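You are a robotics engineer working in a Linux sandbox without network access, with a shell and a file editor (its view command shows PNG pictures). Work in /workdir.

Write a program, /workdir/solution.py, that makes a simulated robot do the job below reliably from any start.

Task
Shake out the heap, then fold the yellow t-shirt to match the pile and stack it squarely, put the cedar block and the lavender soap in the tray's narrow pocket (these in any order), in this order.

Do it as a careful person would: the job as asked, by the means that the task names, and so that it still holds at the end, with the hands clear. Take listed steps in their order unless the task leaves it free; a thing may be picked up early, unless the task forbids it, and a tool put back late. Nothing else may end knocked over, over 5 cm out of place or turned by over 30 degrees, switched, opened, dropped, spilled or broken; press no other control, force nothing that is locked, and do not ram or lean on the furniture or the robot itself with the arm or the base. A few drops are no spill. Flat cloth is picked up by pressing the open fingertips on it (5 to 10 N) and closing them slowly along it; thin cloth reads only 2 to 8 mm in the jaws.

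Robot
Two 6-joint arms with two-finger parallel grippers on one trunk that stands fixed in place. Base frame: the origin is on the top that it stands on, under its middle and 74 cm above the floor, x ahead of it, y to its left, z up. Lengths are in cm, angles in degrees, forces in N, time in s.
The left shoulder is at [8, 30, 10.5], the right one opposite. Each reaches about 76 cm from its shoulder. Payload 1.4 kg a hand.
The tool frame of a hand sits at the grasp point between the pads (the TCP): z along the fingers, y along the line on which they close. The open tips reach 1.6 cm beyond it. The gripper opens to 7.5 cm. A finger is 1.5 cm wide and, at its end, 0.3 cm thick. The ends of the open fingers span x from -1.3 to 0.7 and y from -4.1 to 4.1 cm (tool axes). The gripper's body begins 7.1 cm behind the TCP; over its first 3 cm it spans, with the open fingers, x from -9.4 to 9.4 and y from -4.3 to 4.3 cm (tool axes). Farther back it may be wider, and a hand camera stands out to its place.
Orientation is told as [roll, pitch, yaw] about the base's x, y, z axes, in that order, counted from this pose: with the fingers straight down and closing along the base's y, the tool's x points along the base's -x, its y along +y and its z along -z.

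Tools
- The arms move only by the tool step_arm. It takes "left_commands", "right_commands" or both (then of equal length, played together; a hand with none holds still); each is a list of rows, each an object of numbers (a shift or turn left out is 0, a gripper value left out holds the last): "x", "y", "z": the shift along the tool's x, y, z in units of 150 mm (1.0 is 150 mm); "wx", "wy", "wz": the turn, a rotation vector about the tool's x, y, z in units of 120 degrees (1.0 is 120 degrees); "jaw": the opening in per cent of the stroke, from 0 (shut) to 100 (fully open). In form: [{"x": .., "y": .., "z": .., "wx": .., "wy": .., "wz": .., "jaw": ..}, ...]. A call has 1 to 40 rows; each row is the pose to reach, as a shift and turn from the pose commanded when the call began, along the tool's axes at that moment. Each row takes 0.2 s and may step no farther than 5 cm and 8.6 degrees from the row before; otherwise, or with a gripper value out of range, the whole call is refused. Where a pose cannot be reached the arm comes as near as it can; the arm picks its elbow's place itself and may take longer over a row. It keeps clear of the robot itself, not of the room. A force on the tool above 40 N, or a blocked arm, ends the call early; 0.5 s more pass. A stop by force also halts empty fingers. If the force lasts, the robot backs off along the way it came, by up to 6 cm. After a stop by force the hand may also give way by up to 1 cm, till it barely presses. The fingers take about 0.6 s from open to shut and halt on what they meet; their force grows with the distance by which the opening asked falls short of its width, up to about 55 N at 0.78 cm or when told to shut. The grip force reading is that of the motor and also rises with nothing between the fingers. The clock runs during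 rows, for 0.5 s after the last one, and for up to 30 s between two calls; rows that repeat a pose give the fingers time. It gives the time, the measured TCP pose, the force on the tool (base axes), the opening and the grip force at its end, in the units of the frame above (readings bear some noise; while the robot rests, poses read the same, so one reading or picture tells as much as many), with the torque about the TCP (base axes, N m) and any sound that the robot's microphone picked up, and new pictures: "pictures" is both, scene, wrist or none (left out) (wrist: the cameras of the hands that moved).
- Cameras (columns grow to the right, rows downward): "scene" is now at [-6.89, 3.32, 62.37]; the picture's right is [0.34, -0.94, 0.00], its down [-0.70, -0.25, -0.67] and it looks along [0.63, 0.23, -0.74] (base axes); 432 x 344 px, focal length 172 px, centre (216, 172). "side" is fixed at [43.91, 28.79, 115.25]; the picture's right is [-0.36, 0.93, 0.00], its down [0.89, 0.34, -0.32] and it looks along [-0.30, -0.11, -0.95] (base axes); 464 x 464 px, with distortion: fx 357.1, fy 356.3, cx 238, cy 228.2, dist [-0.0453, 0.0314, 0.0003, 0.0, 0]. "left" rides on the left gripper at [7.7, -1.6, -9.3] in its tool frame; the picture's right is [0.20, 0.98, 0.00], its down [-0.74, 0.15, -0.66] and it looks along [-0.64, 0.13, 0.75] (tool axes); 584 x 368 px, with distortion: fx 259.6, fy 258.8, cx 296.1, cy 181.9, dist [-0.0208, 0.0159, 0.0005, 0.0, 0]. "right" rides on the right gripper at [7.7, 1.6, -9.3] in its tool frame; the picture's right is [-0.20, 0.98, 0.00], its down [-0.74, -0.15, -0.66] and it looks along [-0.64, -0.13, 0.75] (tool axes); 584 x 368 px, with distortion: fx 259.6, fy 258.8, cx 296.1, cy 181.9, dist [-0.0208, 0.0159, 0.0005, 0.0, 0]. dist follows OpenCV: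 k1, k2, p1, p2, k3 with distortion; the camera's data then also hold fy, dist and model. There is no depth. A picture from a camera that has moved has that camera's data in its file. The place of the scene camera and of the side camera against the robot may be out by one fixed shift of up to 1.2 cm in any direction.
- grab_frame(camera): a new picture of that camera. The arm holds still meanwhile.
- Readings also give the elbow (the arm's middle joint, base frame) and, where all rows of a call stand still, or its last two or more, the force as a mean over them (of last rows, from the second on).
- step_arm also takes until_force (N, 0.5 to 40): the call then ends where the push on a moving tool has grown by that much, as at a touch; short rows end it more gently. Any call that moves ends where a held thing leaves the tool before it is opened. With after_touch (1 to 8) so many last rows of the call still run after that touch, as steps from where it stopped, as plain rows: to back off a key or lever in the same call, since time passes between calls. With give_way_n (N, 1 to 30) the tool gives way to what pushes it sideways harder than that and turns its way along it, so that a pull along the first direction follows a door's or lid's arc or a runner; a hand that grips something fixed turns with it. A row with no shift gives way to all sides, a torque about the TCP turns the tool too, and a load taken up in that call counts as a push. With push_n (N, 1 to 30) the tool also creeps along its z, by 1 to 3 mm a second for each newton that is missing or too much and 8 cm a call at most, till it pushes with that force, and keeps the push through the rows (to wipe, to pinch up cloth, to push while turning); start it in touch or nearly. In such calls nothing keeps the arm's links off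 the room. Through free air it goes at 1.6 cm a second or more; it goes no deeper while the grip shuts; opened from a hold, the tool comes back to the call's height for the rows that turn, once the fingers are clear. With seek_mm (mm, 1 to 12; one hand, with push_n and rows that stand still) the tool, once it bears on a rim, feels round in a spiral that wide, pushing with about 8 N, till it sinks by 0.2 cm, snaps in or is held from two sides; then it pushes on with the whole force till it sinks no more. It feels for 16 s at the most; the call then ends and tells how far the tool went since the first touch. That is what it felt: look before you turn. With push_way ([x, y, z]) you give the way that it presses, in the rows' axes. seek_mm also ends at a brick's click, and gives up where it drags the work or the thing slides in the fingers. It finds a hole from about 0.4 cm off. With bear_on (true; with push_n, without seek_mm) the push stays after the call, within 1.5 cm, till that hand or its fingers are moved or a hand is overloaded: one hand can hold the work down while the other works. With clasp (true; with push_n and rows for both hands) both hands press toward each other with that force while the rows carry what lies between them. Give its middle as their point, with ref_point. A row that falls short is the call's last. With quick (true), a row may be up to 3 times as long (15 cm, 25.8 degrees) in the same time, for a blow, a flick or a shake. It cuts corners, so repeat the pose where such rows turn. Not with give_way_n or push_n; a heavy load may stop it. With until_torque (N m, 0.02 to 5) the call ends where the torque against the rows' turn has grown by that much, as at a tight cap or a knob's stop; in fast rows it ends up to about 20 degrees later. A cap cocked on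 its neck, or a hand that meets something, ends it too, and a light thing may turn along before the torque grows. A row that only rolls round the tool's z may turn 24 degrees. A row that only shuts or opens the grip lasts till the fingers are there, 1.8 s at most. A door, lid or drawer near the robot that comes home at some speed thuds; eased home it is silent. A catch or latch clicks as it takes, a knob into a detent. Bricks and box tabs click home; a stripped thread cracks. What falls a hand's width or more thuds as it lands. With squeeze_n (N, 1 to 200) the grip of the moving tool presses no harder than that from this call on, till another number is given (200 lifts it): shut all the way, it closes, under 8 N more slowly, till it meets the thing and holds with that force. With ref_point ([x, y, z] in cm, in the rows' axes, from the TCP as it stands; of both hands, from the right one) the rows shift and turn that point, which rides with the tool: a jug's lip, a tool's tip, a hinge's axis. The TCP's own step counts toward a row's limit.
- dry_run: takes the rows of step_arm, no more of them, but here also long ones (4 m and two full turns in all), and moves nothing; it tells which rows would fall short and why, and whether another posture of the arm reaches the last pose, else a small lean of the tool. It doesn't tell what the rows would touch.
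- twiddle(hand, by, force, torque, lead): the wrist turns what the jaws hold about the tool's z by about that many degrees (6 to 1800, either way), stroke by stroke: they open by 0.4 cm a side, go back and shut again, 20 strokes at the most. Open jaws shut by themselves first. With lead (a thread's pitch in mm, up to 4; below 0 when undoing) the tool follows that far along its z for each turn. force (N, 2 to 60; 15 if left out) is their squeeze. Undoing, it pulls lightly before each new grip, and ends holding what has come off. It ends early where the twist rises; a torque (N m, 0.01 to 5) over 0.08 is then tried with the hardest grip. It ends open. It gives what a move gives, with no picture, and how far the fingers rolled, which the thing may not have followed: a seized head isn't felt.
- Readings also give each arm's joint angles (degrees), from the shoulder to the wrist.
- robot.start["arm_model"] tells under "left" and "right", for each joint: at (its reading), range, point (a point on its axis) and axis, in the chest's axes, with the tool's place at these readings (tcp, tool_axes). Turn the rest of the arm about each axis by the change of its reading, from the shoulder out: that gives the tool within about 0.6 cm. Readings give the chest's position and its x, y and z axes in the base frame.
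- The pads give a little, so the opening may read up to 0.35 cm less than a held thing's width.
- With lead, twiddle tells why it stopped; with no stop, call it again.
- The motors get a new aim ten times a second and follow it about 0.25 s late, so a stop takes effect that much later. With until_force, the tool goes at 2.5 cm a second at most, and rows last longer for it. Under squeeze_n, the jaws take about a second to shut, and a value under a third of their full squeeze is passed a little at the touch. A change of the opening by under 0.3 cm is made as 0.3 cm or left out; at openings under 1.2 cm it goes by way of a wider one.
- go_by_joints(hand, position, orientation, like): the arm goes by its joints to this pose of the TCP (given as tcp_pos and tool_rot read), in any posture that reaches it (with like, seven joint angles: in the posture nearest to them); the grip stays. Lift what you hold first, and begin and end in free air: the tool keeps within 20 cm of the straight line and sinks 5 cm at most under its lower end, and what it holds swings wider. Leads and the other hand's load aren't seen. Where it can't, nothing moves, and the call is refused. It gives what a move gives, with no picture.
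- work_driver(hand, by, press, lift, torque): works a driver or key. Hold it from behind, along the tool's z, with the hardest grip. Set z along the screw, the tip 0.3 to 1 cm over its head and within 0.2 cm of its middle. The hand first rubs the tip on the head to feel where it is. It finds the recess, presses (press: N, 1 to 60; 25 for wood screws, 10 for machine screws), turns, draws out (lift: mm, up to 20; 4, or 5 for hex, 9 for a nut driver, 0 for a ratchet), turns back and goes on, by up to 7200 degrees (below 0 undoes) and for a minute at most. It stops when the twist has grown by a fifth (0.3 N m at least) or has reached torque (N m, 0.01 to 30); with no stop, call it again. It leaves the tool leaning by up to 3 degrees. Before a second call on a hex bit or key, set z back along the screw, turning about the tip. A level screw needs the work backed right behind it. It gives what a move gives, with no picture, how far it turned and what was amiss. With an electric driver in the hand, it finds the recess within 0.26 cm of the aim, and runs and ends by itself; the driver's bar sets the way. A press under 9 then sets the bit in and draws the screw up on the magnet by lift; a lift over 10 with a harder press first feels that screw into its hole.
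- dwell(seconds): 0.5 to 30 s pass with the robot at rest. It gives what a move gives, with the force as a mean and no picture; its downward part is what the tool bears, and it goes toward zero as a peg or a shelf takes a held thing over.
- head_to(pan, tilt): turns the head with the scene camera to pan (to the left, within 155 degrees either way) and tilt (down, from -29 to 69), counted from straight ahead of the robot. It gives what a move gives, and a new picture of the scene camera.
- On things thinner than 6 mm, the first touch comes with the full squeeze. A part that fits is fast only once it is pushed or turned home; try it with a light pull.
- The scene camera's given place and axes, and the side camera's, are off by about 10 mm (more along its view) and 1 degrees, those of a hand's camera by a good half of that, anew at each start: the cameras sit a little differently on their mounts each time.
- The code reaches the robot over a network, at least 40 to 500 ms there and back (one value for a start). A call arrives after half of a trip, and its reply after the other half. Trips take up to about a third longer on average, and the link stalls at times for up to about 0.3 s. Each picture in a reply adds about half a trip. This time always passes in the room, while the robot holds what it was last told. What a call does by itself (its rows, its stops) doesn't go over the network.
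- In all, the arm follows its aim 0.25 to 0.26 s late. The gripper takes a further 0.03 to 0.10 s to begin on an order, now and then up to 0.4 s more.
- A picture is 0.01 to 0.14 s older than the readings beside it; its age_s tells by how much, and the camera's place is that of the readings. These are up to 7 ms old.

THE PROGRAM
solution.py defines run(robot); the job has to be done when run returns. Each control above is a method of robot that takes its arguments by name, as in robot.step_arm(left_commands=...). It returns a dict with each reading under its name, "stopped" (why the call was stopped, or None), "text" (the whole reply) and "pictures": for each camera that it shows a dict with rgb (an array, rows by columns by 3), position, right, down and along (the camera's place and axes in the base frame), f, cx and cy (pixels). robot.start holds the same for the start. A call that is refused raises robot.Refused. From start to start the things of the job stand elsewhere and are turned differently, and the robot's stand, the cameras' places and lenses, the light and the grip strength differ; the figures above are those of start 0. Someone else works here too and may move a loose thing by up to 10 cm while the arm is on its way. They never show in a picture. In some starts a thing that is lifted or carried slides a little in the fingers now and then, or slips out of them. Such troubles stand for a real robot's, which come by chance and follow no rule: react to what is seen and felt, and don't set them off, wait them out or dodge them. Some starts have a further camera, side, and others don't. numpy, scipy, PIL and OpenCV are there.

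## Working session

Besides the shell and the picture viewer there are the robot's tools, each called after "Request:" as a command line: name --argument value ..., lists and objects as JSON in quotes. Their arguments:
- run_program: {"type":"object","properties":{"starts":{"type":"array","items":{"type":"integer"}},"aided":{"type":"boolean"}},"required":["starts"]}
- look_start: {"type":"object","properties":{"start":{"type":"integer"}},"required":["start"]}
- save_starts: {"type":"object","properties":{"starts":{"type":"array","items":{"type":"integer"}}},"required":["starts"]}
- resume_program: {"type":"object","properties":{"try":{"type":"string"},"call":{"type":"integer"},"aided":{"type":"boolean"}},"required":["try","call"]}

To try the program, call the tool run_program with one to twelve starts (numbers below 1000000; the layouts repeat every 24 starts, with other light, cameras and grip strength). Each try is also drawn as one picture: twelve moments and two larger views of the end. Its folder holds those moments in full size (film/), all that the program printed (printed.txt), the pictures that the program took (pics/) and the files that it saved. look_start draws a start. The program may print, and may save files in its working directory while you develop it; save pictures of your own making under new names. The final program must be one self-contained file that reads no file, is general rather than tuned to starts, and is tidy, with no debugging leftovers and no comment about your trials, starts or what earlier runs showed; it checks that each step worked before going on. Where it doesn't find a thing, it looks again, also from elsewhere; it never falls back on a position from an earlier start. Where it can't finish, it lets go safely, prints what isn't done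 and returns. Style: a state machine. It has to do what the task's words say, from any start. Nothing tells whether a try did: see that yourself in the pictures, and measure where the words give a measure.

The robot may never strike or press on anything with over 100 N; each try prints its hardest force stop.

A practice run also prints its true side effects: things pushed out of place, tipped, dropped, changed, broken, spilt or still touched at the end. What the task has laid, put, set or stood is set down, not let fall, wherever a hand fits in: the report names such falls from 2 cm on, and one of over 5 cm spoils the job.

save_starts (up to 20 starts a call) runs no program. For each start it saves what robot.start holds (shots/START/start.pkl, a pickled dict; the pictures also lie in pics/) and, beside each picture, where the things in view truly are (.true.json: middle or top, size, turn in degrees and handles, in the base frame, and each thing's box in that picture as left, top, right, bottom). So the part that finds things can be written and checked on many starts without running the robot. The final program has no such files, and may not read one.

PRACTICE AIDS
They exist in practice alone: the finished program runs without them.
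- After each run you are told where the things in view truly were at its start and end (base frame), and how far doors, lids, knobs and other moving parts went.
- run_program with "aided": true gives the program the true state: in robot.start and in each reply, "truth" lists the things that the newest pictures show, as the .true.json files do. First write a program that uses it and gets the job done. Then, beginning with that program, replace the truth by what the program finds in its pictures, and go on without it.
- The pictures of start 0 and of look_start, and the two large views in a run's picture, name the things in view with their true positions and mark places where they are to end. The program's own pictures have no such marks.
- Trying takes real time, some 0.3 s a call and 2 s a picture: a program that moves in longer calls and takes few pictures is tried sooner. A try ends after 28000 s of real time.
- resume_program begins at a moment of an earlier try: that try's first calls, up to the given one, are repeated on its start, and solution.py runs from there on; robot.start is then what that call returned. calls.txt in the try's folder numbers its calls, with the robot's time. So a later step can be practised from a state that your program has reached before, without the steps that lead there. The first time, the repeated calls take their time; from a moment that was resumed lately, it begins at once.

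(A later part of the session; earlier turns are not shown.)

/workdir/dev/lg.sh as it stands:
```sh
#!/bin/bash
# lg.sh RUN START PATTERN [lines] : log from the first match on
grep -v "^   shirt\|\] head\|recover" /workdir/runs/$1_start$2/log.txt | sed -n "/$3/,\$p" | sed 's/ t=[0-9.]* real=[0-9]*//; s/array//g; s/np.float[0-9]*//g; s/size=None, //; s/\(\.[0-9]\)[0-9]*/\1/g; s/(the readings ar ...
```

```bash
cd /workdir; cat src/e_job.py | sed -n 1,400p
```

```text
# ---------------------------------------------------------------- the job

WATCH, END_WATCH = (0, 56), (52, 46)                    # head pan and tilt for the work area and the table's left end
ASIDE = {hand: pose((24, 42 * SIDE[hand]), 15) for hand in HANDS}
PRESS = 0.7                                             # a TCP aim this low presses the tips on the table
GRASP = 1.9                                             # TCP height for the block and the soap
TRAY, RIM, FLOOR = vec(35.0, 25.5), 2.6, 0.4            # the tray's length and width, its rim's and floor's height
TRAY_LINES = (-17.2, -11.2, 17.2), (-12.45, 12.45)      # its rims and the divider, from its middle
POCKET = -14.2                                          # the narrow pocket, along the tray from its middle
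PILE, PILE_TOP = vec(22.9, 18.9), 4.7
PACKET = vec(22.6, 18.1)                                # the folded shirt's length and width
FLAPS = {"left": (4.15, 4.45), "right": (13.35, 14.15)}  # from each hand to the first fold, on a narrow and a deep table
SLEEVE = 9.0                                            # how far a sleeve reaches beyond the shirt's side
STRIP = vec(18, 16.0)                                   # the near hem corner's place for the last fold
TRAY_NEAR = vec(28, -5, -94)                            # the tray's place and yaw while the shirt is rolled over
HANDLE = 7.5                                            # where along the tray its rim is taken
HANDOVER = vec(28, 4)                                   # where both hands reach the table at ease
# Ways to take a small thing: the pitch, and how far the TCP stays back from its middle. The last are for an arm's foot.
LEANS = ((0, 0), (-15, 0), (15, 0), (30, 0)), ((-28, 0), (-38, 0.8), (-38, 2.0))
V = {}

# Where the left hand looks at its own (1) or at the other arm's (-1) mounting plate; mirrored for the right.
PLATE_VIEWS = ((1, (17, 12, 13, 50, 0, 0)), (-1, (15, -4, 13, -55, -15, 0)), (-1, (15, -12, 13, -100, 0, 0)),
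               (1, (15, 14, 15, -160, 0, 0)))

# Two hands only a folded shirt's width apart must splay to keep their wrists and cameras clear of each other.
# Share of the way, height, then yaw, pitch and roll of the left and of the right hand.
HALF_FOLD = ((0.0, PRESS, (8, -20, 0), (15, 28, 0)),
             (0.0, 3, (8, -20, -10), (12, 28, 20)),
             (0.12, 9, (0, -10, -25), (5, 28, 15)),
             (0.48, 15, (0, -12, -30), (0, 26, 8)),
             (0.85, 10, (-12, 0, -30), (-3, 23, 8)),
             (1.0, 3.9, (-20, 8, -30), (-8, 11, 4)))
# The same for the folded shirt, held by its last fold: drawing it onto the pile, and rolling it over there.
TAKE_FOLD = ((12, -21, -12), (24, 27, -13))
FOLD_BITES, FOLD_GAPS = vec(0.6, 1.25), vec(3.7, 4.3)   # how far inside that fold each hand comes down, and how wide open
DRAW_UP = ((0.0, 6, (6, -22, -12), (16, 26, 2)),
           (0.2, 9.7, (3, -18, -20), (6, 28, 18)),
           (0.7, 9.7, (0, -12, -24), (0, 28, 28)),
           (1.0, 7.7, (0, -12, -26), (0, 28, 30)))
# Here a row begins with the way along and across the pile from its middle, the height over it, and a turn that makes
# up for the cloth that wraps round the left hand's slanting fingers.
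ROLL_OVER = ((-14, -0.5, 3.8, 0, (3, -18, -18), (6, 28, 16)),
             (-25, -0.9, 8, 0, (0, -10, -24), (0, 30, 30)),
             (-26.5, -0.9, 12, 0, (0, 0, -28), (0, 30, 30)),
             (-20, -0.7, 12.5, 1, (0, -8, -30), (0, 30, 20)),
             (-12, -0.5, 11.5, 2, (0, -10, -30), (0, 30, 15)),
             (0, -0.2, 8, 3, (-12, 0, -30), (-4, 23, 8)),
             (8.7, 0, 4.2, 4, (-21, 8, -30), (-10, 11, 4)))


def closing_yaw(direction, near):
    """The yaw closest to `near` at which the fingers close along this direction."""
    return near + wrapped(bearing(direction) + 90 - near, 180)


def mirrored(hand, left):
    """A pose for the left hand as the same for this hand."""
    return vec(*left) * (1, SIDE[hand], 1, SIDE[hand], 1, SIDE[hand])


def leaning(upright, towards, angle):
    """The pose with the fingers pointing that far towards a direction."""
    return upright + angle * vec(0, 0, 0, 0, heading(upright[3]) @ towards, heading(upright[3] + 90) @ towards)


def dipped(grip, outward):
    """The grip with its outer finger a little the lower, so that it gathers the cloth's undermost layer too."""
    return grip - (0, 0, 0, 0, 0, 6 * np.sign(heading(grip[3] + 90) @ outward))


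def shifted(poses, x=0.0, y=0.0, z=0.0):
    return {hand: one + (x, y, z, 0, 0, 0) for hand, one in poses.items()}


def abreast(middle, z, direction, offsets, splay):
    """Both hands' poses on a line of this direction, each so far along it from the middle."""
    return {hand: by_tips(hand, pose(middle + offset * heading(direction), z, direction + yaw, pitch, roll))
            for hand, offset, (yaw, pitch, roll) in zip(HANDS, offsets, splay)}


def left_end(points, out):
    """The middle of a folded shirt's left end, and the shirt's width there."""
    across, along = points @ out, points @ left_of(out)
    far, near = np.quantile(across[np.abs(along - along.max() + 5) < 3], (0.995, 0.005))
    reach = np.mean([along[np.abs(across - side) < 0.6].max() for side in (far - 2, near + 2)])
    return (far + near) / 2 * out + reach * left_of(out), far - near


def arc(starts, ends, rise=0.8):
    """The way on which held points turn over a fold line to these poses."""
    way = []
    for angle in np.linspace(0, np.pi, 7)[1:]:
        way.append({hand: starts[hand] + (ends[hand] - starts[hand]) * (1 - np.cos(angle)) / 2 for hand in ends})
        for hand, end in ends.items():
            radius = np.linalg.norm((end - starts[hand])[:2]) / 2
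            way[-1][hand][2] = 2.2 + (end[2] - 2.2) * angle / np.pi + rise * radius * np.sin(angle)
    return way


class Job:
    def __init__(self, robot):
        self.robot, self.arms = robot, Arms(robot)
        self.head, self.visits, self.misses, self.tries = None, Counter(), Counter(), 0
        self.tray, self.home, self.pile = None, None, vec(3.2, 0)
        self.done, self.given_up = set(), set()

    # ---- looking

    def look(self, head=WATCH):
        """The newest picture from the head, turned this way."""
        if head != self.head:
            self.arms.call("head_to", pan=head[0], tilt=head[1])
        elif "scene" not in self.arms.reading["pictures"]:
            self.arms.call("grab_frame", camera="scene")
        self.head = head
        return self.arms.reading["pictures"]["scene"]

    def view(self, z=0.5):
        return Plan(Picture(self.look(), self.mount), (-4, max(self.front + 1.5, 50)), (self.right, 48), z, self.tint)

    def far_view(self, z, hand="left"):
        """The table's far end on this hand's side, with the arm swung out of the way."""
        self.move(hand).travel({hand: mirrored(hand, (27, -10, 16, -30, 0, 0))}).wait(1).play()
        picture = Picture(self.look((SIDE[hand] * END_WATCH[0], END_WATCH[1])), self.mount)
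        return Plan(picture, (-12, self.front + 4), sorted(SIDE[hand] * vec(20, 84)), z, self.tint)

    def near_view(self, hand, middle, reach, z):
        """The newest picture from a hand's camera, round this place."""
        picture, window = self.arms.picture(hand), [(one - reach, one + reach) for one in middle]
        plan = Plan(picture, *window, z)
        plan.seen &= self.on_table(plan)
        return Plan(picture, *window, z, plan.greenest())

    def on_table(self, plan):
        robot = (np.hypot(plan.x, plan.y) < 6) | (plan.x < PLATE_X[1] + 0.6) & (np.abs(np.abs(plan.y) - 30) < 30.6 - PLATE_Y)
        return plan.seen & (plan.x < self.front - 0.3) & (plan.y > self.right + 0.3) & ~robot

    def shirt(self, z=0.5):
        """A view, and where the shirt shows in it. Glare pales its colour, and its colour bleeds over the dark floor."""
        plan = self.view(z)
        glare = (plan.rgb[..., 1] > 240) & (plan.rgb[..., 2] < 225)
        yellow = (plan.likeness("shirt") > np.where(glare, 0.2, 0.5)) & ((plan.x < self.front + 1.5) | (z > 3))
        over_floor = plan.eye[0] + (plan.x - plan.eye[0]) * plan.eye[2] / (plan.eye[2] - z) > self.front
        if yellow.any():
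            yellow &= ~over_floor | (plan.light > np.median(plan.light[yellow]) - 0.55)
        parts = plan.blobs(plan.opened(yellow, 0.3), 40)
        if not parts:
            raise Trouble("the shirt is not in view")
        return plan, ndimage.binary_fill_holes(parts[0])

    def cloth(self, z=0.5):
        plan, mask = self.shirt(z)
        return plan.points(mask)

    def find_tray(self):
        """Finds the tray about where it was left, or else by the pile in it. Gives the view."""
        far = self.tray is None or self.tray[1] > 35
        plan = self.far_view(RIM) if far else self.view(RIM)
        guesses, yaw = ([], 0) if self.tray is None else ([self.tray[:2]], self.tray[2])
        for part in plan.blobs(plan.closed(plan.opened(plan.likeness("pile", 30) > 0.5, 0.8), 3), 150)[:1]:
            guesses.append(plan.points(part).mean(0) - 4.5 * heading(yaw))
        fit = max((plan.frame(TRAY_LINES, guess, yaw, 5, 14) for guess in guesses), key=lambda fit: fit.contrast, default=None)
        print("tray", self.tray, fit)  #dbg
        if not fit or fit.contrast < 0.03:
            raise Trouble("the tray is not in view")
        self.tray = np.r_[fit.middle, fit.yaw]
        return plan

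    def find_pile(self, plan):
        """How far the pile's middle lies along and across the tray. Its collar's end is too ragged to count."""
        along = heading(self.tray[2])
        pile = plan.box(plan.likeness("pile", 30), self.tray[:2] + 4.2 * along, self.tray[2], PILE - (2, 1), (3.4, 3.9), 2.5, 4, 1.5)
        return self.on_tray(pile.middle + (pile.size[0] / 2 - 11.1) * along)

    def packet(self, floor=0.0):
        """The points of the shirt once it is folded in half, and the direction across it."""
        points = self.cloth(floor + 1.5)
        x, y = points.mean(0)
        fold = side_line(points, vec(0, 1), -x + vec(-7, 7))[0]
        far, near = (side_line(points, vec(way, 0), way * y + vec(-7, 7))[0] for way in (1, -1))
        return points, unit(far - near - left_of(fold))

    def find(self, name):
        """The middle of the block or the soap, and the yaw of its length. In glaring light its colour is faint."""
        for hand in (None, "right", "left"):
            plan = self.far_view(1.0, hand) if hand else self.view(1.0)
            if hand:
                self.aside(self.move(hand))
            where = self.on_table(plan) & ~self.over_pile(np.dstack([plan.x, plan.y]), 2.5)
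            for colour, misfit in ((0.5, 2.6), (0.27, 1.35)):
                found = small_things(plan, name, where, colour)
                if found and found[0][0] < misfit:
                    return found[0][1:]
        raise Trouble("the %s is not in view" % name)

    def pile_middle(self):
        return self.tray[:2] + self.pile[0] * heading(self.tray[2]) + self.pile[1] * heading(self.tray[2] + 90)

    def on_tray(self, points):
        """How far these points lie along and across the tray from its middle."""
        return (points - self.tray[:2]) @ np.array([heading(self.tray[2]), heading(self.tray[2] + 90)]).T

    def over_pile(self, points, margin):
        if self.tray is None:
            return np.zeros(points.shape[:-1], bool)
        return (np.abs(self.on_tray(points) - self.pile) < PILE / 2 + margin).all(-1)

    def in_pocket(self, place):
        return self.tray is not None and (np.abs(self.on_tray(place) - (POCKET, 0)) < (2, 11)).all()

    # ---- moving

    def move(self, *hands):
        return Motion(self.arms, hands or HANDS)

    def aside(self, motion):
        """Ends the motion with its hands out of the head camera's way."""
        hands = list(motion.rows)
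        if not motion.travel({hand: ASIDE[hand] for hand in hands}).wait(1).play("scene"):
            self.retreat(hands)
        for hand in self.arms.unsure & set(hands):
            self.arms.settle(hand)

    def retreat(self, hands):
        """From anywhere to the side: up together, then one hand after the other, the farther one first."""
        self.move(*hands).by(z=max(11 - min(self.arms.pose[hand][2] for hand in hands), 1)).play()
        for hand in sorted(hands, key=lambda hand: -self.arms.pose[hand][0]):
            x, y = self.arms.pose[hand][:2] * (1, SIDE[hand])
            if y < 25:
                self.move(hand).by(x=max(22 - x, 1) * (y < 15), y=SIDE[hand] * max(15 - y, 10 * (x > 24))).play()
            if not self.move(hand).travel({hand: ASIDE[hand]}).play():
                self.arms.pose[hand] = ASIDE[hand]
            self.arms.settle(hand)

    def recover(self, hands):
        """Lowers whatever these hands hold over the table, lets go of it and takes them out of the way."""
        aloft = [hand for hand in hands if self.arms.opening(hand) < 1
                 and (self.arms.pose[hand][2] > 14 or self.arms.pose[hand][0] > self.front)]
        if aloft:
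            motion = self.move(*aloft)
            inside = {hand: pose((min(x, 24), y), max(z, 12), yaw) for hand, (x, y, z, yaw, _, _) in motion.pose.items()}
            motion.to(inside).to({hand: pose(at, 8, at[3]) for hand, at in inside.items()}).play(slack=8)
        self.move(*hands).jaw([self.arms.opening(hand) + 2.5 for hand in hands]).wait(5).play(squeeze_n=200)
        self.retreat(hands)

    def first_reachable(self, hand, poses, spare=0.0):
        """The first of these poses that the hand, as wide open as it is, can come down to, even if it lay so much nearer."""
        for end in poses:
            low = np.array([end, end + (0, 0, 2.5, 0, 0, 0)])
            way = [np.r_[max(end[0], 26), end[1], 12, end[3:]], np.r_[end[:2], 11, end[3:]], end,
                   end + np.r_[unit(SHOULDER[hand][:2] - end[:2]), 0, 0, 0, 0], end - (spare, 0, 0, 0, 0, 0)]
            if joint_margin(hand, low[:, :3], plain_axes(low)).min() > 3 and self.arms.can_reach({hand: way}):
                return end
        raise Trouble("the %s hand finds no way to its place" % hand)

    def grip_pose(self, hand, place, direction, near):
        """A pose to pinch the cloth's edge, with the fingers closing as nearly from this direction as can be."""
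        self.move(hand).jaw(5).wait(4).play()
        pitches = (0, 10, 20, 30) if place[0] > 20 else (0, -12, 10, 20)
        changes = sorted(product((0, -20, 20, -40, 40, -60, 60), pitches), key=lambda c: abs(c[0]) + abs(c[1]) * (1 + 2 * (c[1] < 0)))
        return self.first_reachable(hand, [dipped(pose(place, PRESS, closing_yaw(direction, near) + turn, pitch), direction)
                                           for turn, pitch in changes], 1.5)

    def holds(self, hand, least=0.08):
        return self.arms.opening(hand) > least and self.arms.reading[hand + "_finger_force"] > 3

    def pinch(self, grips, gap=4.0, height=8.0, first=None, least=0.08):
        """Presses the open fingertips on the cloth and closes them. Backs out again unless they catch enough of it."""
        motion, grips = self.move(*grips).jaw(gap), shifted(grips, z=(0, -0.3, 0.4, -0.6)[self.tries % 4])
        if first:
            motion.travel(first)
        motion.travel(shifted(grips, z=height)).wait(1).to(shifted(grips, z=4.2)).to(shifted(grips, z=1.3), 6)
        motion.to(grips, 6).wait(2).shut(5).play(slack=2)
        held_back = [hand for hand in grips if self.arms.reading[hand + "_finger_force"] < 30]
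        shut = all(self.arms.opening(hand) < np.min(gap) - 1 for hand in grips)
        if held_back and shut:
            self.move(*held_back).by(z=2).shut(3).play()
        missed = [hand for hand in grips if shut and not self.holds(hand, least if self.tries < 2 else 0.08)]
        if missed or not shut:
            self.misses.update(missed)
            self.move(*grips).jaw(gap).wait(4).by(z=3, speed=12).to(shifted(grips, z=height)).to(first or {}).play(slack=3)
            raise Trouble("the fingers caught too little cloth")
        self.misses.clear()

    def let_go(self, *hands, gap=3.0):
        self.aside(self.move(*hands).jaw(gap).wait(4).by(z=3, speed=12).by(z=7))

    def carry(self, motion, pictures=None):
        if not motion.play(pictures, slack=3):
            raise Trouble("a hand fell short of its way")
        if not all(self.holds(hand, 0.05) for hand in motion.rows):
            raise Trouble("the shirt slipped from the fingers")

    def shake(self, motion):
        for _ in range(2):
            motion.by(z=-11, speed=60).wait(1).by(z=11, speed=60).wait(1)
        return motion

    def follow(self, way, speed=16):
        motion = self.move(*way[0])
        for poses in way:
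            motion.to(poses, speed)
        self.carry(motion.wait(1))

    def take(self, hand, name, by_ends=False, leans=LEANS):
        """Picks up a small thing; gives the angle from the hand's yaw to the thing's length."""
        self.move(hand).jaw(7.5).wait(4).play(squeeze_n=200)
        place, along = self.find(name)
        yaws = sorted((wrapped(along + turn) for turn in (90, -90)), key=abs)
        if not by_ends:
            yaws = sorted((wrapped(along + turn) for turn in (0, 180)), key=abs) + yaws
        grip = self.first_reachable(hand, [pose(place + back * heading(yaw + off), GRASP, yaw + off, pitch)
                                           for group in leans for off in (0, 15, -15, 30, -30)
                                           for pitch, back in group for yaw in yaws])
        print("take", name, place.round(1), along, grip[3:])  #dbg
        motion = self.move(hand).travel({hand: grip + (0, 0, 9, 0, 0, 0)}).wait(1).to({hand: grip + (0, 0, 4, 0, 0, 0)})
        whole = motion.to({hand: grip}, 8).wait(1).jaw(0).wait(6).play(squeeze_n=35)
        if not whole or not 1.5 < self.arms.opening(hand) < np.hypot(THINGS[name][0], 0 if by_ends else THINGS[name][1]) + 0.4:
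            raise Trouble("the fingers missed the %s" % name)
        return 90 * round(wrapped(along - grip[3], 180) / 90)

    def bring(self, hand, way, speed=20, pictures=None):
        """Carries the held thing through these poses."""
        held, motion = self.arms.opening(hand), self.move(hand)
        for one in way:
            motion.to({hand: one}, speed)
        if not motion.wait(2).play(pictures) or self.arms.opening(hand) < held - 1:
            raise Trouble("a thing slipped from the %s hand" % hand)

    def put(self, hand, place, yaws):
        """Carries the held thing low over the table and sets it down."""
        start, low = self.arms.pose[hand], vec(0, 0, 2.8, 0, 0, 0)
        end = self.first_reachable(hand, [pose(place, GRASP, yaw, start[4]) for yaw in (*yaws, start[3])])
        self.bring(hand, [start + low, np.r_[max(start[0], 24), start[1:]] + low, end + low, end + low / 3, end])
        self.let_go(hand, gap=min(self.arms.opening(hand) + 2, 7.5))

    def slide_tray(self, stops):
        """Takes the tray by the rim of its right side and slides it through these stops: x, y and yaw."""
        handle = lambda at, out=0.0: pose(at[:2] + HANDLE * heading(at[2]) - (TRAY[1] / 2 - 0.25 + out) * heading(at[2] + 90), 2.4, at[2])
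        wide = handle(self.tray, 0.7)
        self.move("left").jaw(4.2).travel({"left": wide + (0, 0, 11, 0, 0, 0)}).wait(1).to({"left": wide}, 15).wait(2).play()
        if self.arms.measured("left")[0][2] > 3.6:
            raise Trouble("the fingers did not get round the tray's rim")
        self.move("left").jaw(0).to({"left": handle(self.tray)}).wait(5).play(squeeze_n=200)
        if not 0.2 < self.arms.opening("left") < 1.0:
            raise Trouble("the fingers missed the tray's rim")
        self.home = self.tray if self.home is None else self.home
        motion = self.move("left")
        for stop in stops:
            motion.to({"left": handle(stop)}, 12)
        goal = motion.pose["left"]
        motion.wait(2).play(slack=3)
        at = self.arms.measured_pose("left")
        self.tray = np.r_[at[:2] - handle(vec(0, 0, at[3]))[:2], at[3]]
        if np.linalg.norm((goal - at)[:2]) > 5 or self.arms.opening("left") < 0.2:
            raise Trouble("the tray did not follow")
        self.move("left").by(*(goal - at)[:2], speed=6).wait(2).to({"left": goal}).play(slack=3)
        self.move("left").jaw(3).wait(4).by(z=11).play(slack=3)
        self.tray = stops[-1]

    def tray_route(self, goal):
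        """The stops on the tray's way: it has to get past the left arm's foot, and makes a quarter turn."""
        lane, home = min(self.front - 5, 34), self.tray if self.home is None else self.home
        stops = [vec(lane, home[1], 0)] + [vec(lane, 30 - 3 * step, -30 * step) for step in range(4)] + [vec(TRAY_NEAR[0], 12, -90)]
        if goal[2] < -45:
            return [stop for stop in stops[:-1] if stop[1] < self.tray[1] + 1 and self.tray[2] > -80] + [goal]
        return [stop for stop in stops[::-1] if stop[1] > self.tray[1] + 1 and self.tray[1] < home[1] - 6] + [goal]

    def take_fold(self, floor=0.0):
        """Pinches all layers near the ends of the last fold; gives its middle, its direction and the hands' offsets on it."""
        points, out = self.packet(floor)
        middle, width = left_end(points, out)
        offsets, ways = max(width / 2, 9.1) * vec(1, -1) - (2.5, -1.4), []
        deeper = 0.25 * np.minimum([self.misses[hand] for hand in HANDS], 2)
        print("fold", middle, width, bearing(out), np.ptp(points @ left_of(out)), deeper)  #dbg
        for turn, lean in ((0, 0), (8, 0), (16, -5)):
            splay = vec(*TAKE_FOLD) + (max(-3 - bearing(out), 0), 0, 0) + [(0, 0, 0), (turn, lean, 0)]
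            grips = abreast(middle, floor + PRESS - 0.3 * (floor > 0), bearing(out), offsets, splay)
            for hand, bite in zip(HANDS, FOLD_BITES + deeper):
                grips[hand][:2] -= bite * left_of(out)
            ways.append({hand: [grip + (5, 10 * SIDE[hand], 11.5 + 1.5 * SIDE[hand], 0, 0, 0), grip + (0, 0, 6, 0, 0, 0), grip]
                         for hand, grip in grips.items()})
        way = next(filter(self.arms.can_reach, ways), ways[-1])
        print("lean", way["right"][-1])  #dbg
        first, grips = ({hand: way[hand][i] for hand in HANDS} for i in (0, -1))
        self.pinch(grips, FOLD_GAPS + 2 * deeper, 7, first, least=0.3)
        return middle - FOLD_BITES[0] * left_of(out), bearing(out), offsets

    # ---- states

    def survey(self):
        self.move().by(z=4).to(ASIDE, 50).play()
        for hand in HANDS:
            self.arms.settle(hand)
        self.mount, self.tint, self.front, self.right = calibrate(self.look())
        return "gauge_arms"
```

```bash
cd /workdir; cat src/e_job.py | sed -n 401,800p
```

```text
    def gauge_arms(self):
        """Learns how far each arm's readings are off, from its camera's views of the mounting plates."""
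        for hand in HANDS:
            errors, sights, motion = np.zeros(12), [], self.move(hand).jaw(0).travel({hand: mirrored(hand, (26, 12, 14, 40, 0, 0))})
            for plate, view in PLATE_VIEWS:
                if not motion.travel({hand: mirrored(hand, view)}).wait(2).play("wrist"):
                    raise Trouble("the %s hand did not get to its view" % hand)
                shot, motion = (self.arms.measured(hand), self.arms.reading["pictures"][hand]), self.move(hand)
                holes = plate_holes(hand_picture(hand, *shot, errors), plate * SIDE[hand])
                if holes:
                    sights.append((*shot, *holes))
                    errors = arm_errors(hand, sights)
            self.arms.errors[hand] = errors
            print("errors", hand, len(sights), errors.round(1))  #dbg
            self.aside(self.move(hand).travel({hand: mirrored(hand, (26, 20, 15, -60, 0, 0))}))
        return V.get("state", "clear_area")

    def clear_area(self):
        """Parks the block and the soap at the table's right end, out of the shirt's way."""
        places = {name: self.find(name)[0] for name in THINGS}
        spots = [vec(x, max(self.right + 4, -35)) for x in (min(self.front - 4.5, 40), np.clip(self.front - 14.5, 24.5, 30))]
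        for name, other in zip(THINGS, list(THINGS)[::-1]):
            if places[name][1] > -30.5:
                spot = max(spots, key=lambda spot: min(np.linalg.norm(spot - places[other]), 8))
                angle = self.take("right", name)
                self.put("right", spot, [wrapped(-angle - 30, 180) + 30, 0, 45])
                return "clear_area"
        self.move("right").wait(1).play("scene", squeeze_n=200)
        return "take_right_sleeve"

    def take_right_sleeve(self):
        """The tips of the sleeves are the heap's sharp corners. Pulling the right one out makes room for both hands."""
        plan, mask = self.shirt()
        (left, _, _), (right, outward, _) = opposite_tips(resampled(plan.outline(mask)), plan.eye)
        across = unit(left - right)
        outward = heading(bearing(outward - across) + 25)
        self.pinch({"right": self.grip_pose("right", right - (0.4 + 0.3 * self.tries) * outward, outward, 20)}, 3.2, 11, least=0.17)
        self.carry(self.move("right").by(*-6 * across, z=3).wait(1), "scene")
        self.tip = left - (1, 2)
        return "take_left_sleeve"

    def take_left_sleeve(self):
        plan, mask = self.shirt()
        found = corners(resampled(plan.outline(mask)))
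        self.tip, outward, bend = min(found, key=lambda c: np.linalg.norm(c[0] - self.tip) - 0.04 * min(c[2], 90))
        outward = unit(outward + unit(self.tip - self.arms.pose["right"][:2]))
        print("tip", self.tip, bend, bearing(outward))  #dbg
        grip = self.grip_pose("left", self.tip - (0.7 + 0.3 * self.tries) * outward, outward, -20)
        self.pinch({"left": grip}, 3.4, 11, least=0.17)
        return "shake_out"

    def shake_out(self):
        """Lifts the heap by both sleeves, shakes it and draws it onto the table, face up."""
        both = lambda x, z, span: {hand: pose((x, 5 + SIDE[hand] * span / 2), z, -SIDE[hand] * 30) for hand in HANDS}
        low = np.interp(self.front, (37, 47, 52), (23, 18.5, 16))
        ends = {"left": pose((18.5, 25), low, 30), "right": pose((15.5, -17), low, -15, 28, 18)}
        self.carry(self.shake(self.move().by(z=10).to(both(self.front + 2, 36, 44), 35)))
        self.carry(self.move().to(both(self.front + 1, low + 3, 43)).to(ends).to(shifted(ends, z=11 - low), 15))
        self.aside(self.move("left").to({"left": pose((20, 25), 6, 30)}).jaw(4).wait(4).by(z=8))
        return "take_hem"

    def take_hem(self):
        """The left hand takes the hem's corner on the side whose sleeve the right hand still holds."""
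        plan, mask = self.shirt()
        corner, outward, _ = max(corners(resampled(plan.outline(mask))), key=lambda c: c[0] @ heading(-30))
        grip = self.grip_pose("left", corner - 1.7 * outward, heading(bearing(outward) + 45), -70)
        print("corner", corner, bearing(outward), grip)  #dbg
        self.pinch({"left": grip}, first={"left": pose((34, 20), 14, grip[3] / 2)})
        return "spread"

    def spread(self):
        """Hangs the shirt from that side and draws it onto the table, face down with its collar to the right."""
        both = lambda x, z, ahead, above: {"left": pose((x, 19), z, -10),
                                           "right": pose((x - ahead, -11.5), z + above, np.interp(x - ahead, (3, 9), (25, 70)))}
        out, near = self.front + 4, np.clip(self.front - 26, 12, 18)
        self.carry(self.shake(self.move().by(z=10).to(both(out, 28, 0, SLEEVE), 35)))
        self.carry(self.move().to(both(out, 8, 0, SLEEVE)).to(both(out - 8, 6, SLEEVE - 1, 2))
                   .to(both(near + 6, 4, SLEEVE, 0)).to(both(near, 2.6, SLEEVE, 0)).wait(1), "scene")
        plan, mask = self.shirt()
        x, y = plan.points(mask).T
        print("spread", near, np.ptp(y[x > near + 10]), x.max(), plan.area(mask))  #dbg
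        flat = plan.area(mask) > 650 and np.ptp(y[x > near + 10]) > 34.5 and x.max() > min(near + 32, self.front - 2)
        return "fold_near" if flat or self.visits["spread"] >= 3 else "spread"

    def fold_near(self):
        """Lays the held side over. Where much of the shirt hangs off the table, the flap comes out wider by itself."""
        starts, ends = dict(self.arms.pose), {}
        for hand, (x, y, _, yaw, _, _) in starts.items():
            flap = np.interp(self.front, (37, 47), FLAPS[hand])
            ends[hand] = leaning(pose((x + 2 * flap, y), 2.7, yaw), vec(-1, 0), 20)
        self.follow(arc(starts, ends))
        self.let_go()
        if self.cloth()[:, 0].min() < starts["left"][0] - 3:
            raise Trouble("the near side did not stay folded")
        return "draw_in"

    def drag(self, way, x):
        """Takes the near (-1) or far (1) folded edge by its ends and draws it square to this x."""
        points = self.cloth()
        normal, edge = side_line(points, vec(way, 0), sorted(way * (points[:, 1].mean() + vec(-14, 14))))
        along, inset = way * left_of(normal), 2.0
        band = points[np.abs(points @ normal - edge + inset) < 0.6] @ along
        grips, ends = {}, {}
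        for hand, end in zip(HANDS, (band.max() - 1.3, band.min() + 1.3)):
            grips[hand] = dipped(pose((edge - inset) * normal + end * along, PRESS, closing_yaw(along, 0)), SIDE[hand] * along)
            ends[hand] = pose((x - way * inset, STRIP[1] + end - band.max()), 2.6)
        print("drag", grips, ends)  #dbg
        self.pinch(grips)
        self.carry(self.move().by(z=2.2).to(ends, 15).wait(1))
        self.let_go()
        if abs(np.quantile(self.cloth()[:, 0], 0.5 + 0.49 * way) - x) > 3.5:
            raise Trouble("the shirt did not follow")

    def draw_in(self):
        self.drag(-1, np.clip(self.front - 36, 11.5, 17))
        return "fold_far"

    def draw_out(self):
        self.drag(1, min(STRIP[0] + PILE[1], self.front - 1.8))
        return "fold_half"

    def fold_far(self):
        """Folds the far side in by the hem's corner and the cuff; again, where either has stayed out.

        The hem's end is made the narrower, to stay hidden later. A cuff that hangs off the table takes two goes.
        """
        plan, mask = self.shirt()
        points, ring = plan.points(mask), resampled(plan.outline(mask))
        normal, edge = side_line(points, vec(-1, 0), (-16, 14))
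        out, along = -normal, -left_of(normal)
        line, again = PACKET[1] - edge, self.visits["fold_far"] - self.tries > 1
        hem_end = ring @ along > (ring @ along).max() - 16
        tips = [max(ring[hem_end], key=lambda p: p @ (out + along)), max(ring[~hem_end], key=lambda p: p @ (out - 0.4 * along * (not again)))]
        hanging = tips[1][0] > self.front - 1 and tips[1] @ out - line < SLEEVE + 0.5
        grips, ends = {}, {}
        for hand, tip, more, depth in zip(HANDS, tips, (0.8, -0.5 - 1.2 * hanging), (5.0, 11.5)):
            print("far", hand, tip, tip @ out - line)  #dbg
            if tip @ out - line > (2 if again else 0.5):
                place = tip - 0.7 * out - SIDE[hand] * 1.3 * along * (hand == "left" or not again)
                place = place - max(0, place[0] - self.front + 2.2) * out
                beyond, yaw = place @ out - line, closing_yaw(out, -90 * SIDE[hand])
                grips[hand] = dipped(pose(place, PRESS, yaw), out)
                inside = max(beyond + more, depth if again else 2.5)
                ends[hand] = leaning(pose(place - (beyond + inside) * out, 3.0, yaw), out, 20)
                if again:
                    break
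        if not grips or self.visits["fold_far"] - self.tries > 4:
            return "draw_out"
        self.pinch(grips)
        self.follow(arc(grips, ends))
        self.let_go(*grips)
        return "fold_far"

    def fold_half(self):
        points = self.cloth(1.0)
        near, far = side_line(points, vec(-1, 0), (-14, 16))[0], side_line(points, vec(1, 0), (-16, 14))[0]
        out = unit(far - near)
        along = left_of(out)
        collar, hem = np.quantile(points @ along, (0.002, 0.998))
        sides = lambda low, high: np.quantile(points[(points @ along > low) & (points @ along < high)] @ out, (0.995, 0.005))
        drift = sides(collar + 5, collar + 12).mean() - sides(hem - 5, hem).mean() + 0.3
        line, ear = collar + PACKET[0] - 0.7, 2.6
        starts, ends = {}, {}
        far, near = sides(hem - 4, hem) + 0.3 * min(self.tries, 2) * vec(-1, 1)
        for hand, across in zip(HANDS, (np.clip(near + 16.5, far - 1.5, far - 1.1), np.clip(far - 15.3, near + 1.1, near + 1.5))):
            reach = (points[np.abs(points @ out - across) < 0.6] @ along).max()
            starts[hand] = across * out + (reach - 0.9) * along
            ends[hand] = (across + drift) * out + (2 * line - reach + ear + 1.0) * along
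        way = [{hand: by_tips(hand, pose(starts[hand] + share * (ends[hand] - starts[hand]), z, bearing(out) + yaw, pitch, roll))
                for hand, (yaw, pitch, roll) in zip(HANDS, angles)} for share, z, *angles in HALF_FOLD]
        print("half", collar, hem, drift, starts, ends)  #dbg
        self.pinch({"right": way[0]["right"]}, gap=3.6, height=6)
        self.carry(self.move("right").to(way[1]))
        self.pinch({"left": way[0]["left"]}, gap=3.6, height=6, first={"left": way[0]["left"] + (3, 12, 11, 0, 0, 0)})
        self.follow(way[1:], 20)
        self.release_flip()
        if np.ptp(self.cloth(1.5) @ along) > PACKET[0] + 8:
            raise Trouble("the hem did not stay folded over")
        return "fetch_tray"

    def release_flip(self):
        """Lets go at the end of a flip to the right, brushing the pinched edge flat."""
        self.move().jaw(2.5).wait(3).by(y=-2.3, speed=10).by(x=0.5, z=4, speed=12).play()
        z = self.arms.pose["left"][2] + 5
        self.aside(self.move().to({"left": pose((38, 2), z + 2, -10, 0, -10), "right": pose((21, -23), z, 0, 10)}))

    def fetch_tray(self):
        """Brings the tray up to the folded shirt, since only one arm reaches its own place."""
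        goal = vec(TRAY_NEAR[0], self.packet()[0][:, 1].max() + 6.3 + TRAY[0] / 2, -90)
        self.find_tray()
        self.slide_tray(self.tray_route(goal))
        self.aside(self.move("left"))
        return "draw_up"

    def draw_up(self):
        self.pile = self.find_pile(self.find_tray())
        print("mid", self.home, self.tray, self.pile)  #dbg
        start, direction, offsets = self.take_fold()
        along, turn = heading(self.tray[2]), self.tray[2] + 90 - direction
        end = self.pile_middle() + (self.pile_middle()[1] - 20.5) * along
        self.follow([abreast(start + share * (end - start), z, direction + share * turn, offsets, splay) for share, z, *splay in DRAW_UP], 12)
        motion = self.move().jaw(3).wait(4).by(y=0.7, z=3, speed=10)
        motion.to({"left": motion.pose["left"] + (2, 4, 4, 0, 0, 0), "right": motion.pose["right"] + (0, -3, 4, 0, 0, 0)})
        self.aside(motion.to({"left": pose((38, 32), 17, 0, 0, -10), "right": pose((23, -8), 17, 0, 10)}))
        if not self.over_pile(self.cloth(PILE_TOP).mean(0), -2):
            raise Trouble("the shirt did not come onto the pile")
        return "shift_tray"

    def shift_tray(self):
        self.find_tray()
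        self.slide_tray([TRAY_NEAR])
        self.aside(self.move("left").by(x=7, z=2))
        return "stack"

    def stack(self):
        """Rolls the shirt over on the pile. Its loose end stays down all the while, so that nothing swings open."""
        self.find_tray()
        along, middle = heading(self.tray[2]), self.pile_middle()
        print("near", self.tray, middle)  #dbg
        offsets = self.take_fold(PILE_TOP)[2]
        self.follow([abreast(middle + ahead * along + across * left_of(along), PILE_TOP + z, self.tray[2] + 90 + turn, offsets, splay)
                     for ahead, across, z, turn, *splay in ROLL_OVER])
        self.release_flip()
        return "check_stack"

    def check_stack(self):
        """Measures the stack. If the collar's end lies off to one side, draws it across by the other side's edge."""
        self.find_tray()
        points = self.on_tray(self.cloth(PILE_TOP + 0.9)) - self.pile
        sides = lambda at: np.quantile(points[np.abs(points[:, 0] - at) < 2, 1], (0.005, 0.995))
        along, across = points.T  #dbg
        ends = lambda values: np.quantile(values, (0.003, 0.997)).round(1) if len(values) else None  #dbg
        print("square", ends(along), ends(across), [ends(across[np.abs(along - at) < 1.5]) for at in (-7, 0, 7)], [ends(along[np.abs(across - at) < 1]) for at in (-6, 0, 6)])  #dbg
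        off = np.abs(np.quantile(points, (0.003, 0.997), axis=0) - np.outer((-0.5, 0.5), PILE)).max()
        skew = sides(-4.5).mean() + 0.2 if off < 6 else 0
        print("skew", skew)  #dbg
        if abs(skew) > V.get("skew", 1.0) and self.visits["check_stack"] <= V.get("nudges", 2):
            along, out = heading(self.tray[2]), -np.sign(skew) * heading(self.tray[2] + 90)
            place = self.pile_middle() - 4.5 * along + (abs(sides(-4.5)[int(skew < 0)]) - 1.1) * out
            self.pinch({"left": dipped(pose(place, PILE_TOP + PRESS - 0.3, closing_yaw(out, -75)), out)}, 4.0, 6)
            self.carry(self.move("left").by(z=2).by(*abs(skew) * out, speed=5).wait(1))
            self.let_go("left")
            return "check_stack"
        print("The shirt's edges lie within %.1f cm of the pile's." % off)
        if off <= 2.5:
            self.done.add("shirt")
        return "return_tray"

    def return_tray(self):
        if self.home is not None:
            self.find_tray()
            print("back", self.tray, self.home)  #dbg
            if (np.abs(self.tray - self.home) > (2.5, 2.5, 8)).any() and self.visits["return_tray"] <= 3:
                self.slide_tray(self.tray_route(self.home))
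                return "return_tray"
            self.aside(self.move("left"))
        return V.get("last", "hand_over")

    def waiting(self):
        return [name for name in THINGS if name not in self.done | self.given_up]

    def hand_over(self):
        """Sets the next small thing down where the left hand gets at it."""
        if not self.waiting():
            return "finish"
        name = self.waiting()[0]
        place, _ = self.find(name)
        if self.in_pocket(place):
            self.done.add(name)
            return "hand_over"
        if np.linalg.norm(place - HANDOVER) < 12 or self.visits["hand_over"] > 16:
            return "stow"
        hand = "left" if place[1] > 0 else "right"
        angle = self.take(hand, name)
        self.put(hand, HANDOVER, [wrapped(90 - angle + 30 * SIDE[hand], 180) - 30 * SIDE[hand]])
        return "hand_over"

    def stow(self):
        name, lean = self.waiting()[0], 15
        self.find_tray()
        self.aside(self.move("left"))
        angle = self.take("left", name, by_ends=True, leans=[[(lean, 0)]])
        onward, start, floor = heading(self.tray[2]), self.arms.pose["left"], self.arms.measured_pose("left")[2] + FLOOR
        pocket, yaw = self.tray[:2] + POCKET * onward, self.tray[2] + wrapped(90 - angle, 180)
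        first = np.clip(54 - pocket[1], 3.8, 8.3)
        spot = pocket - 0.4 * onward + (first - 7.6 * bool(self.done & set(THINGS))) * left_of(onward)
        bends = np.array([(27, min(self.tray[1] - 18, 30)), (max(pocket[0], 16), 40), (max(spot[0], 10), min(spot[1], 48)),
                          (spot[0], min(spot[1], 52)), spot])
        lift = 9.4 if self.over_pile(np.linspace(bends[:-1], bends[1:], 9), 3.5).any() else 5.2
        way = [pose(bend, GRASP + lift, yaw + turn, lean) for bend, turn in zip(bends, (-35, -15, 0, 0, 0))]
        self.bring("left", [start + (0, 0, 2.8, 0, 0, 0), np.r_[way[0][:2], GRASP + 2.8, way[0][3:]]] + way)
        at = lambda shift, lift: pose(spot + shift * onward, GRASP + lift, yaw, lean)
        for shift in (0, 1.2, -1.2):
            self.bring("left", [at(shift, 4.5), at(shift, FLOOR - 0.1)], 8)
            print("floor", self.arms.measured_pose("left")[2] - floor)  #dbg
            if self.arms.measured_pose("left")[2] < floor + 1.2:
                break
            self.bring("left", [at(shift, 5.2)], 8)
        else:
            self.bring("left", way[::-1])
            self.put("left", HANDOVER, [yaw])
            raise Trouble("the %s did not go into the pocket" % name)
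        self.move("left").jaw(self.arms.opening("left") + 1.5).wait(4).by(z=4, speed=10).by(z=6).wait(1).play("wrist")
        plan = self.near_view("left", pocket, 18, 1.4)
        seen = small_things(plan, name, plan.seen & ~self.over_pile(np.dstack([plan.x, plan.y]), 1.5))
        print("laid", spot, seen[:2])  #dbg
        self.aside(self.move("left"))
        if not any(misfit < 3 and np.linalg.norm(place - spot) < 3.5 for misfit, place, _ in seen):
            raise Trouble("the %s does not show in the pocket" % name)
        self.done.add(name)
        return "hand_over"

    def finish(self):
        """Takes a last look at the tray, with the hands clear of it."""
        self.find_tray()


# Where the job goes on when a step keeps failing. After any step of the shirt's, the tray is put back.
INSTEAD = {"survey": None, "gauge_arms": "clear_area", "clear_area": "take_right_sleeve", "return_tray": "hand_over", "finish": None}
NEED_HOLD = ("take_left_sleeve", "shake_out", "take_hem", "spread", "fold_near")    # these begin with the shirt in hand


def run(robot):
    job, state, failures = Job(robot), "survey", Counter()
    while state:
        step = (state, job.waiting()[0] if state in ("hand_over", "stow") and job.waiting() else None)
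        job.visits[state] += 1
        job.tries = failures[step]
        try:
            state = getattr(job, state)()
        except (Trouble, robot.Refused) as trouble:
            print("%s: %s" % (state, trouble))
            failures[step] += 1
            keeps_hold = state in ("take_left_sleeve", "take_hem") and failures[step] % 3 and job.holds("right", 0.05)
            try:
                job.recover(["left"] if keeps_hold else HANDS)
            except (Trouble, robot.Refused):
                break
            if step[1]:
                job.given_up |= {step[1]} if failures[step] >= 4 else set()
                state = "hand_over"
            elif failures[step] >= 4 and not keeps_hold:
                state = INSTEAD.get(state, "return_tray")
            elif state in NEED_HOLD and not keeps_hold:
                state = "take_right_sleeve"
    for name in ("shirt", *THINGS):
        if name not in job.done:
            print("Not done: the %s is not in its place." % name)
```

```bash
cd /workdir/dev; for s in 530 547 534 533 554 571 532 535 536 539 540 541; do echo "== $s"; bash lg.sh 051 $s 'skew|square|edges lie' | cut -c1-260; done; rm -f out/a.png; python3 final.py 051 530 547 534 533 554 571 532 536 539 540 541
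```

```text
== 530
== 547
== 534
== 533
== 554
== 571
== 532
== 535
== 536
== 539
== 540
== 541
530 collar-0.1 fold+0.9 R+0.9 L+0.9 23.7x20.7 f0.92 tray [15.8 64.2] -0.5 was [15.5, 63.0] 0.0
547 collar-0.5 fold-0.6 R+1.0 L+0.2 21.9x20.1 f0.95 tray [16.6 63.7] -3.5 was [15.5, 63.0] 0.0
534 collar+0.4 fold-1.4 R+0.5 L+0.6 21.9x20.0 f0.95 tray [21.9 59.7] -0.5 was [22.6, 58.9] 1.0
533 collar-0.6 fold-0.8 R+0.3 L-0.3 21.5x18.9 f0.94 tray [26.5 57. ] 0.0 was [24.9, 58.4] 1.0
554 collar+0.7 fold-0.1 R+0.2 L+0.2 23.4x19.2 f0.93 tray [16.8 62.4] -2.0 was [15.5, 63.0] 0.0
571 collar-0.4 fold-0.9 R+0.5 L+0.4 21.6x19.8 f0.91 tray [17.8 62.9] -2.0 was [15.5, 63.0] 0.0
532 collar+0.0 fold-0.7 R-0.2 L-0.1 22.2x18.6 f0.97 tray [26.1 57.1] -1.0 was [24.1, 58.1] 0.0
536 collar-0.5 fold+0.2 R+0.2 L+0.5 22.6x19.5 f0.93 tray [27.5 51.6] -3.0 was [27.5, 53.1] 0.0
539 collar+0.4 fold-0.5 R-0.4 L+0.3 22.8x18.8 f0.93 tray [30.7 54.3] 0.0 was [30.7, 53.7] 0.0
540 collar+0.8 fold-0.8 R+0.1 L+0.5 22.9x19.4 f0.91 tray [32.6 41.3] -3.5 was [30.0, 43.8] -1.0
541 collar+0.5 fold-0.1 R-0.2 L+0.8 23.2x19.5 f0.92 tray [32.9 54.7] -1.0 was [30.5, 53.0] 0.0
```

```bash
cd /workdir/dev; cat lg.sh; for s in 530 547 534 533 554 571 532 535 536 539 540 541; do echo "== $s"; grep -hE 'skew|square|edges lie' ../runs/051_start$s/printed.txt ../runs/051_start$s/log.txt 2>/dev/null | cut -c1-260; done
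```

```text
#!/bin/bash
# lg.sh RUN START PATTERN [lines] : log from the first match on
grep -v "^   shirt\|\] head\|recover" /workdir/runs/$1_start$2/log.txt | sed -n "/$3/,\$p" | sed 's/ t=[0-9.]* real=[0-9]*//; s/array//g; s/np.float[0-9]*//g; s/size=None, //; s/\(\.[0-9]\)[0-9]*/\1/g; s/(the readings are from after the stop)//; s/; the commanded pose is now the measured one//; s/ hand out of reach, approached as far as the arm can: row [0-9]*//; s/the arm would meet //; s/  */ /g' | cut -c1-${W:-240} | head -${4:-12}
== 530
{'skew': 0.45, 'nudges': 1}
square [-10.4  12.2] [-10.8  10.4] [array([-11.2,   9.9]), array([-9.9, 10.1]), array([-8.7, 10.4])] [array([-10.4,  11.9]), array([-10.3,  11.5]), array([-9.8, 12.3])]
skew -0.22278143677425016
The shirt's edges lie within 1.4 cm of the pile's.
== 547
{'skew': 0.45, 'nudges': 1}
square [-11.   11.4] [-11.4   9.6] [array([-11.8,   9. ]), array([-11. ,   8.7]), array([-10.5,   9.3])] [array([-10.8,  11.7]), array([-10.5,  10.8]), array([-10. ,  11.3])]
skew -1.0145612122052567
square [-10.9  11.3] [-11.    9.8] [array([-10.8,  10. ]), array([-11. ,   9.8]), array([-10.3,   9.3])] [array([-11.3,  11.7]), array([-10. ,  10.8]), array([-10.4,  11.3])]
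skew -0.458154116554126
The shirt's edges lie within 1.6 cm of the pile's.
== 534
{'skew': 0.45, 'nudges': 1}
square [-11.7  10.9] [-10.8   9.9] [array([-11.1,   9. ]), array([-10.3,   9.2]), array([-9.6, 10. ])] [array([-11.2,  11.1]), array([-11.8,  10.4]), array([-10.8,  10.7])]
skew -0.7263167872616851
square [-11.7  10.6] [-10.4  10.1] [array([-10.4,   9.9]), array([-10.2,  10.1]), array([-9.4, 10.4])] [array([-11.4,  10.8]), array([-11.6,  10.4]), array([-11.1,  10.7])]
skew -0.10294828952422036
The shirt's edges lie within 1.0 cm of the pile's.
== 533
{'skew': 0.45, 'nudges': 1}
square [-10.7  11.4] [-11.1   8.9] [array([-11.3,   8.9]), array([-9.8,  8.7]), array([-9.2,  8.5])] [array([-11. ,  11.7]), array([-10.1,  10.9]), array([-9.4, 11.4])]
skew -0.7422825699039362
square [-10.8  11.4] [-10.4   8.9] [array([-10.8,   8.7]), array([-9.5,  8.7]), array([-9. ,  8.8])] [array([-11.3,  11.5]), array([-10.3,  10.9]), array([-9.9, 11.6])]
skew -0.37275093344133853
The shirt's edges lie within 0.9 cm of the pile's.
== 554
{'skew': 0.45, 'nudges': 1}
square [-11.7  11.6] [-10.   10.2] [array([-9.7, 10.2]), array([-9.7, 10.1]), array([-10.1,   9.1])] [array([-12.2,  10.7]), array([-11.3,  10.6]), array([-11.4,  11.9])]
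skew 0.7207663991362014
square [-11.8  11.6] [-10.4   9.8] [array([-10.4,   9.4]), array([-9.9,  9.8]), array([-10.7,   9.1])] [array([-12.1,  10.4]), array([-11.5,  10.9]), array([-11.5,  11.8])]
skew 0.5588799066700678
The shirt's edges lie within 1.0 cm of the pile's.
== 571
{'skew': 0.45, 'nudges': 1}
square [-11.3  11.5] [-10.7   9.7] [array([-10.8,   8.8]), array([-9.6,  9.4]), array([-8.4,  9.4])] [array([-11.2,  11.4]), array([-11.3,  11.2]), array([-10.5,  11.6])]
skew -0.24820705308852026
The shirt's edges lie within 1.2 cm of the pile's.
== 532
{'skew': 0.45, 'nudges': 1}
square [-11.2  11.3] [-10.4   9.4] [array([-10.7,   8.9]), array([-10.1,   9.2]), array([-9.8,  9.3])] [array([-10.9,  11.4]), array([-11.2,  10.9]), array([-10.4,  11.4])]
skew -0.46067324666440007
square [-11.3  11.1] [-10.    9.7] [array([-9.9,  9.9]), array([-10.1,   9.2]), array([-9.8,  9.3])] [array([-11.1,  11.4]), array([-11.1,  10.9]), array([-10.6,  11.2])]
skew -0.004701793529706844
The shirt's edges lie within 0.6 cm of the pile's.
== 535
{'skew': 0.45, 'nudges': 1}
== 536
{'skew': 0.45, 'nudges': 1}
square [-10.5  12.1] [-10.8   9.2] [array([-11. ,   8.3]), array([-10.5,   9.1]), array([-9.7,  8.9])] [array([-10.5,  12.4]), array([-10.1,  11.5]), array([-9.5, 12. ])]
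skew -0.8439914359264897
square [-10.4  12.1] [-10.1   9.8] [array([-8.4,  9.4]), array([-10.1,   9.9]), array([-9.4,  9.8])] [array([-10.3,  12.2]), array([-9.8, 11.5]), array([-10.1,  12.2])]
skew -0.05901648971818502
The shirt's edges lie within 1.0 cm of the pile's.
== 539
{'skew': 0.45, 'nudges': 1}
square [-11.   10.9] [-9.4 10.4] [array([-9.6, 10.6]), array([-9.4, 10.1]), array([-8.9, 10. ])] [array([-11.3,  10.9]), array([-10.8,  10.5]), array([-10.8,  11.1])]
skew 0.6381350052262531
square [-11.2  10.9] [-9.4 10. ] [array([-9.5, 10.2]), array([-9.3,  9.9]), array([-9.5,  9.6])] [array([-11.5,  10.5]), array([-10.8,  10.5]), array([-10.6,  11.1])]
skew 0.6563486539162644
The shirt's edges lie within 0.6 cm of the pile's.
== 540
{'skew': 0.45, 'nudges': 1}
square [-11.6  10.9] [-10.8   9.8] [array([-9., 10.]), array([-10.8,   9.5]), array([-9.1,  9.4])] [array([-11.9,  11.1]), array([-11.1,  10.2]), array([-10.3,  10.8])]
skew -0.3534457361654619
The shirt's edges lie within 1.4 cm of the pile's.
== 541
{'skew': 0.45, 'nudges': 1}
square [-11.3  11.3] [-10.   10.5] [array([-9.9, 10.6]), array([-9.4, 10.2]), array([-8.8, 10.2])] [array([-11.5,  10.9]), array([-10.9,  10.9]), array([-10.4,  11.4])]
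skew 0.3930801045927275
The shirt's edges lie within 1.0 cm of the pile's.
```

View /workdir/dev/out/a.png

```text
The path /workdir/dev/out/a.png does not exist. Please provide a valid path.
```

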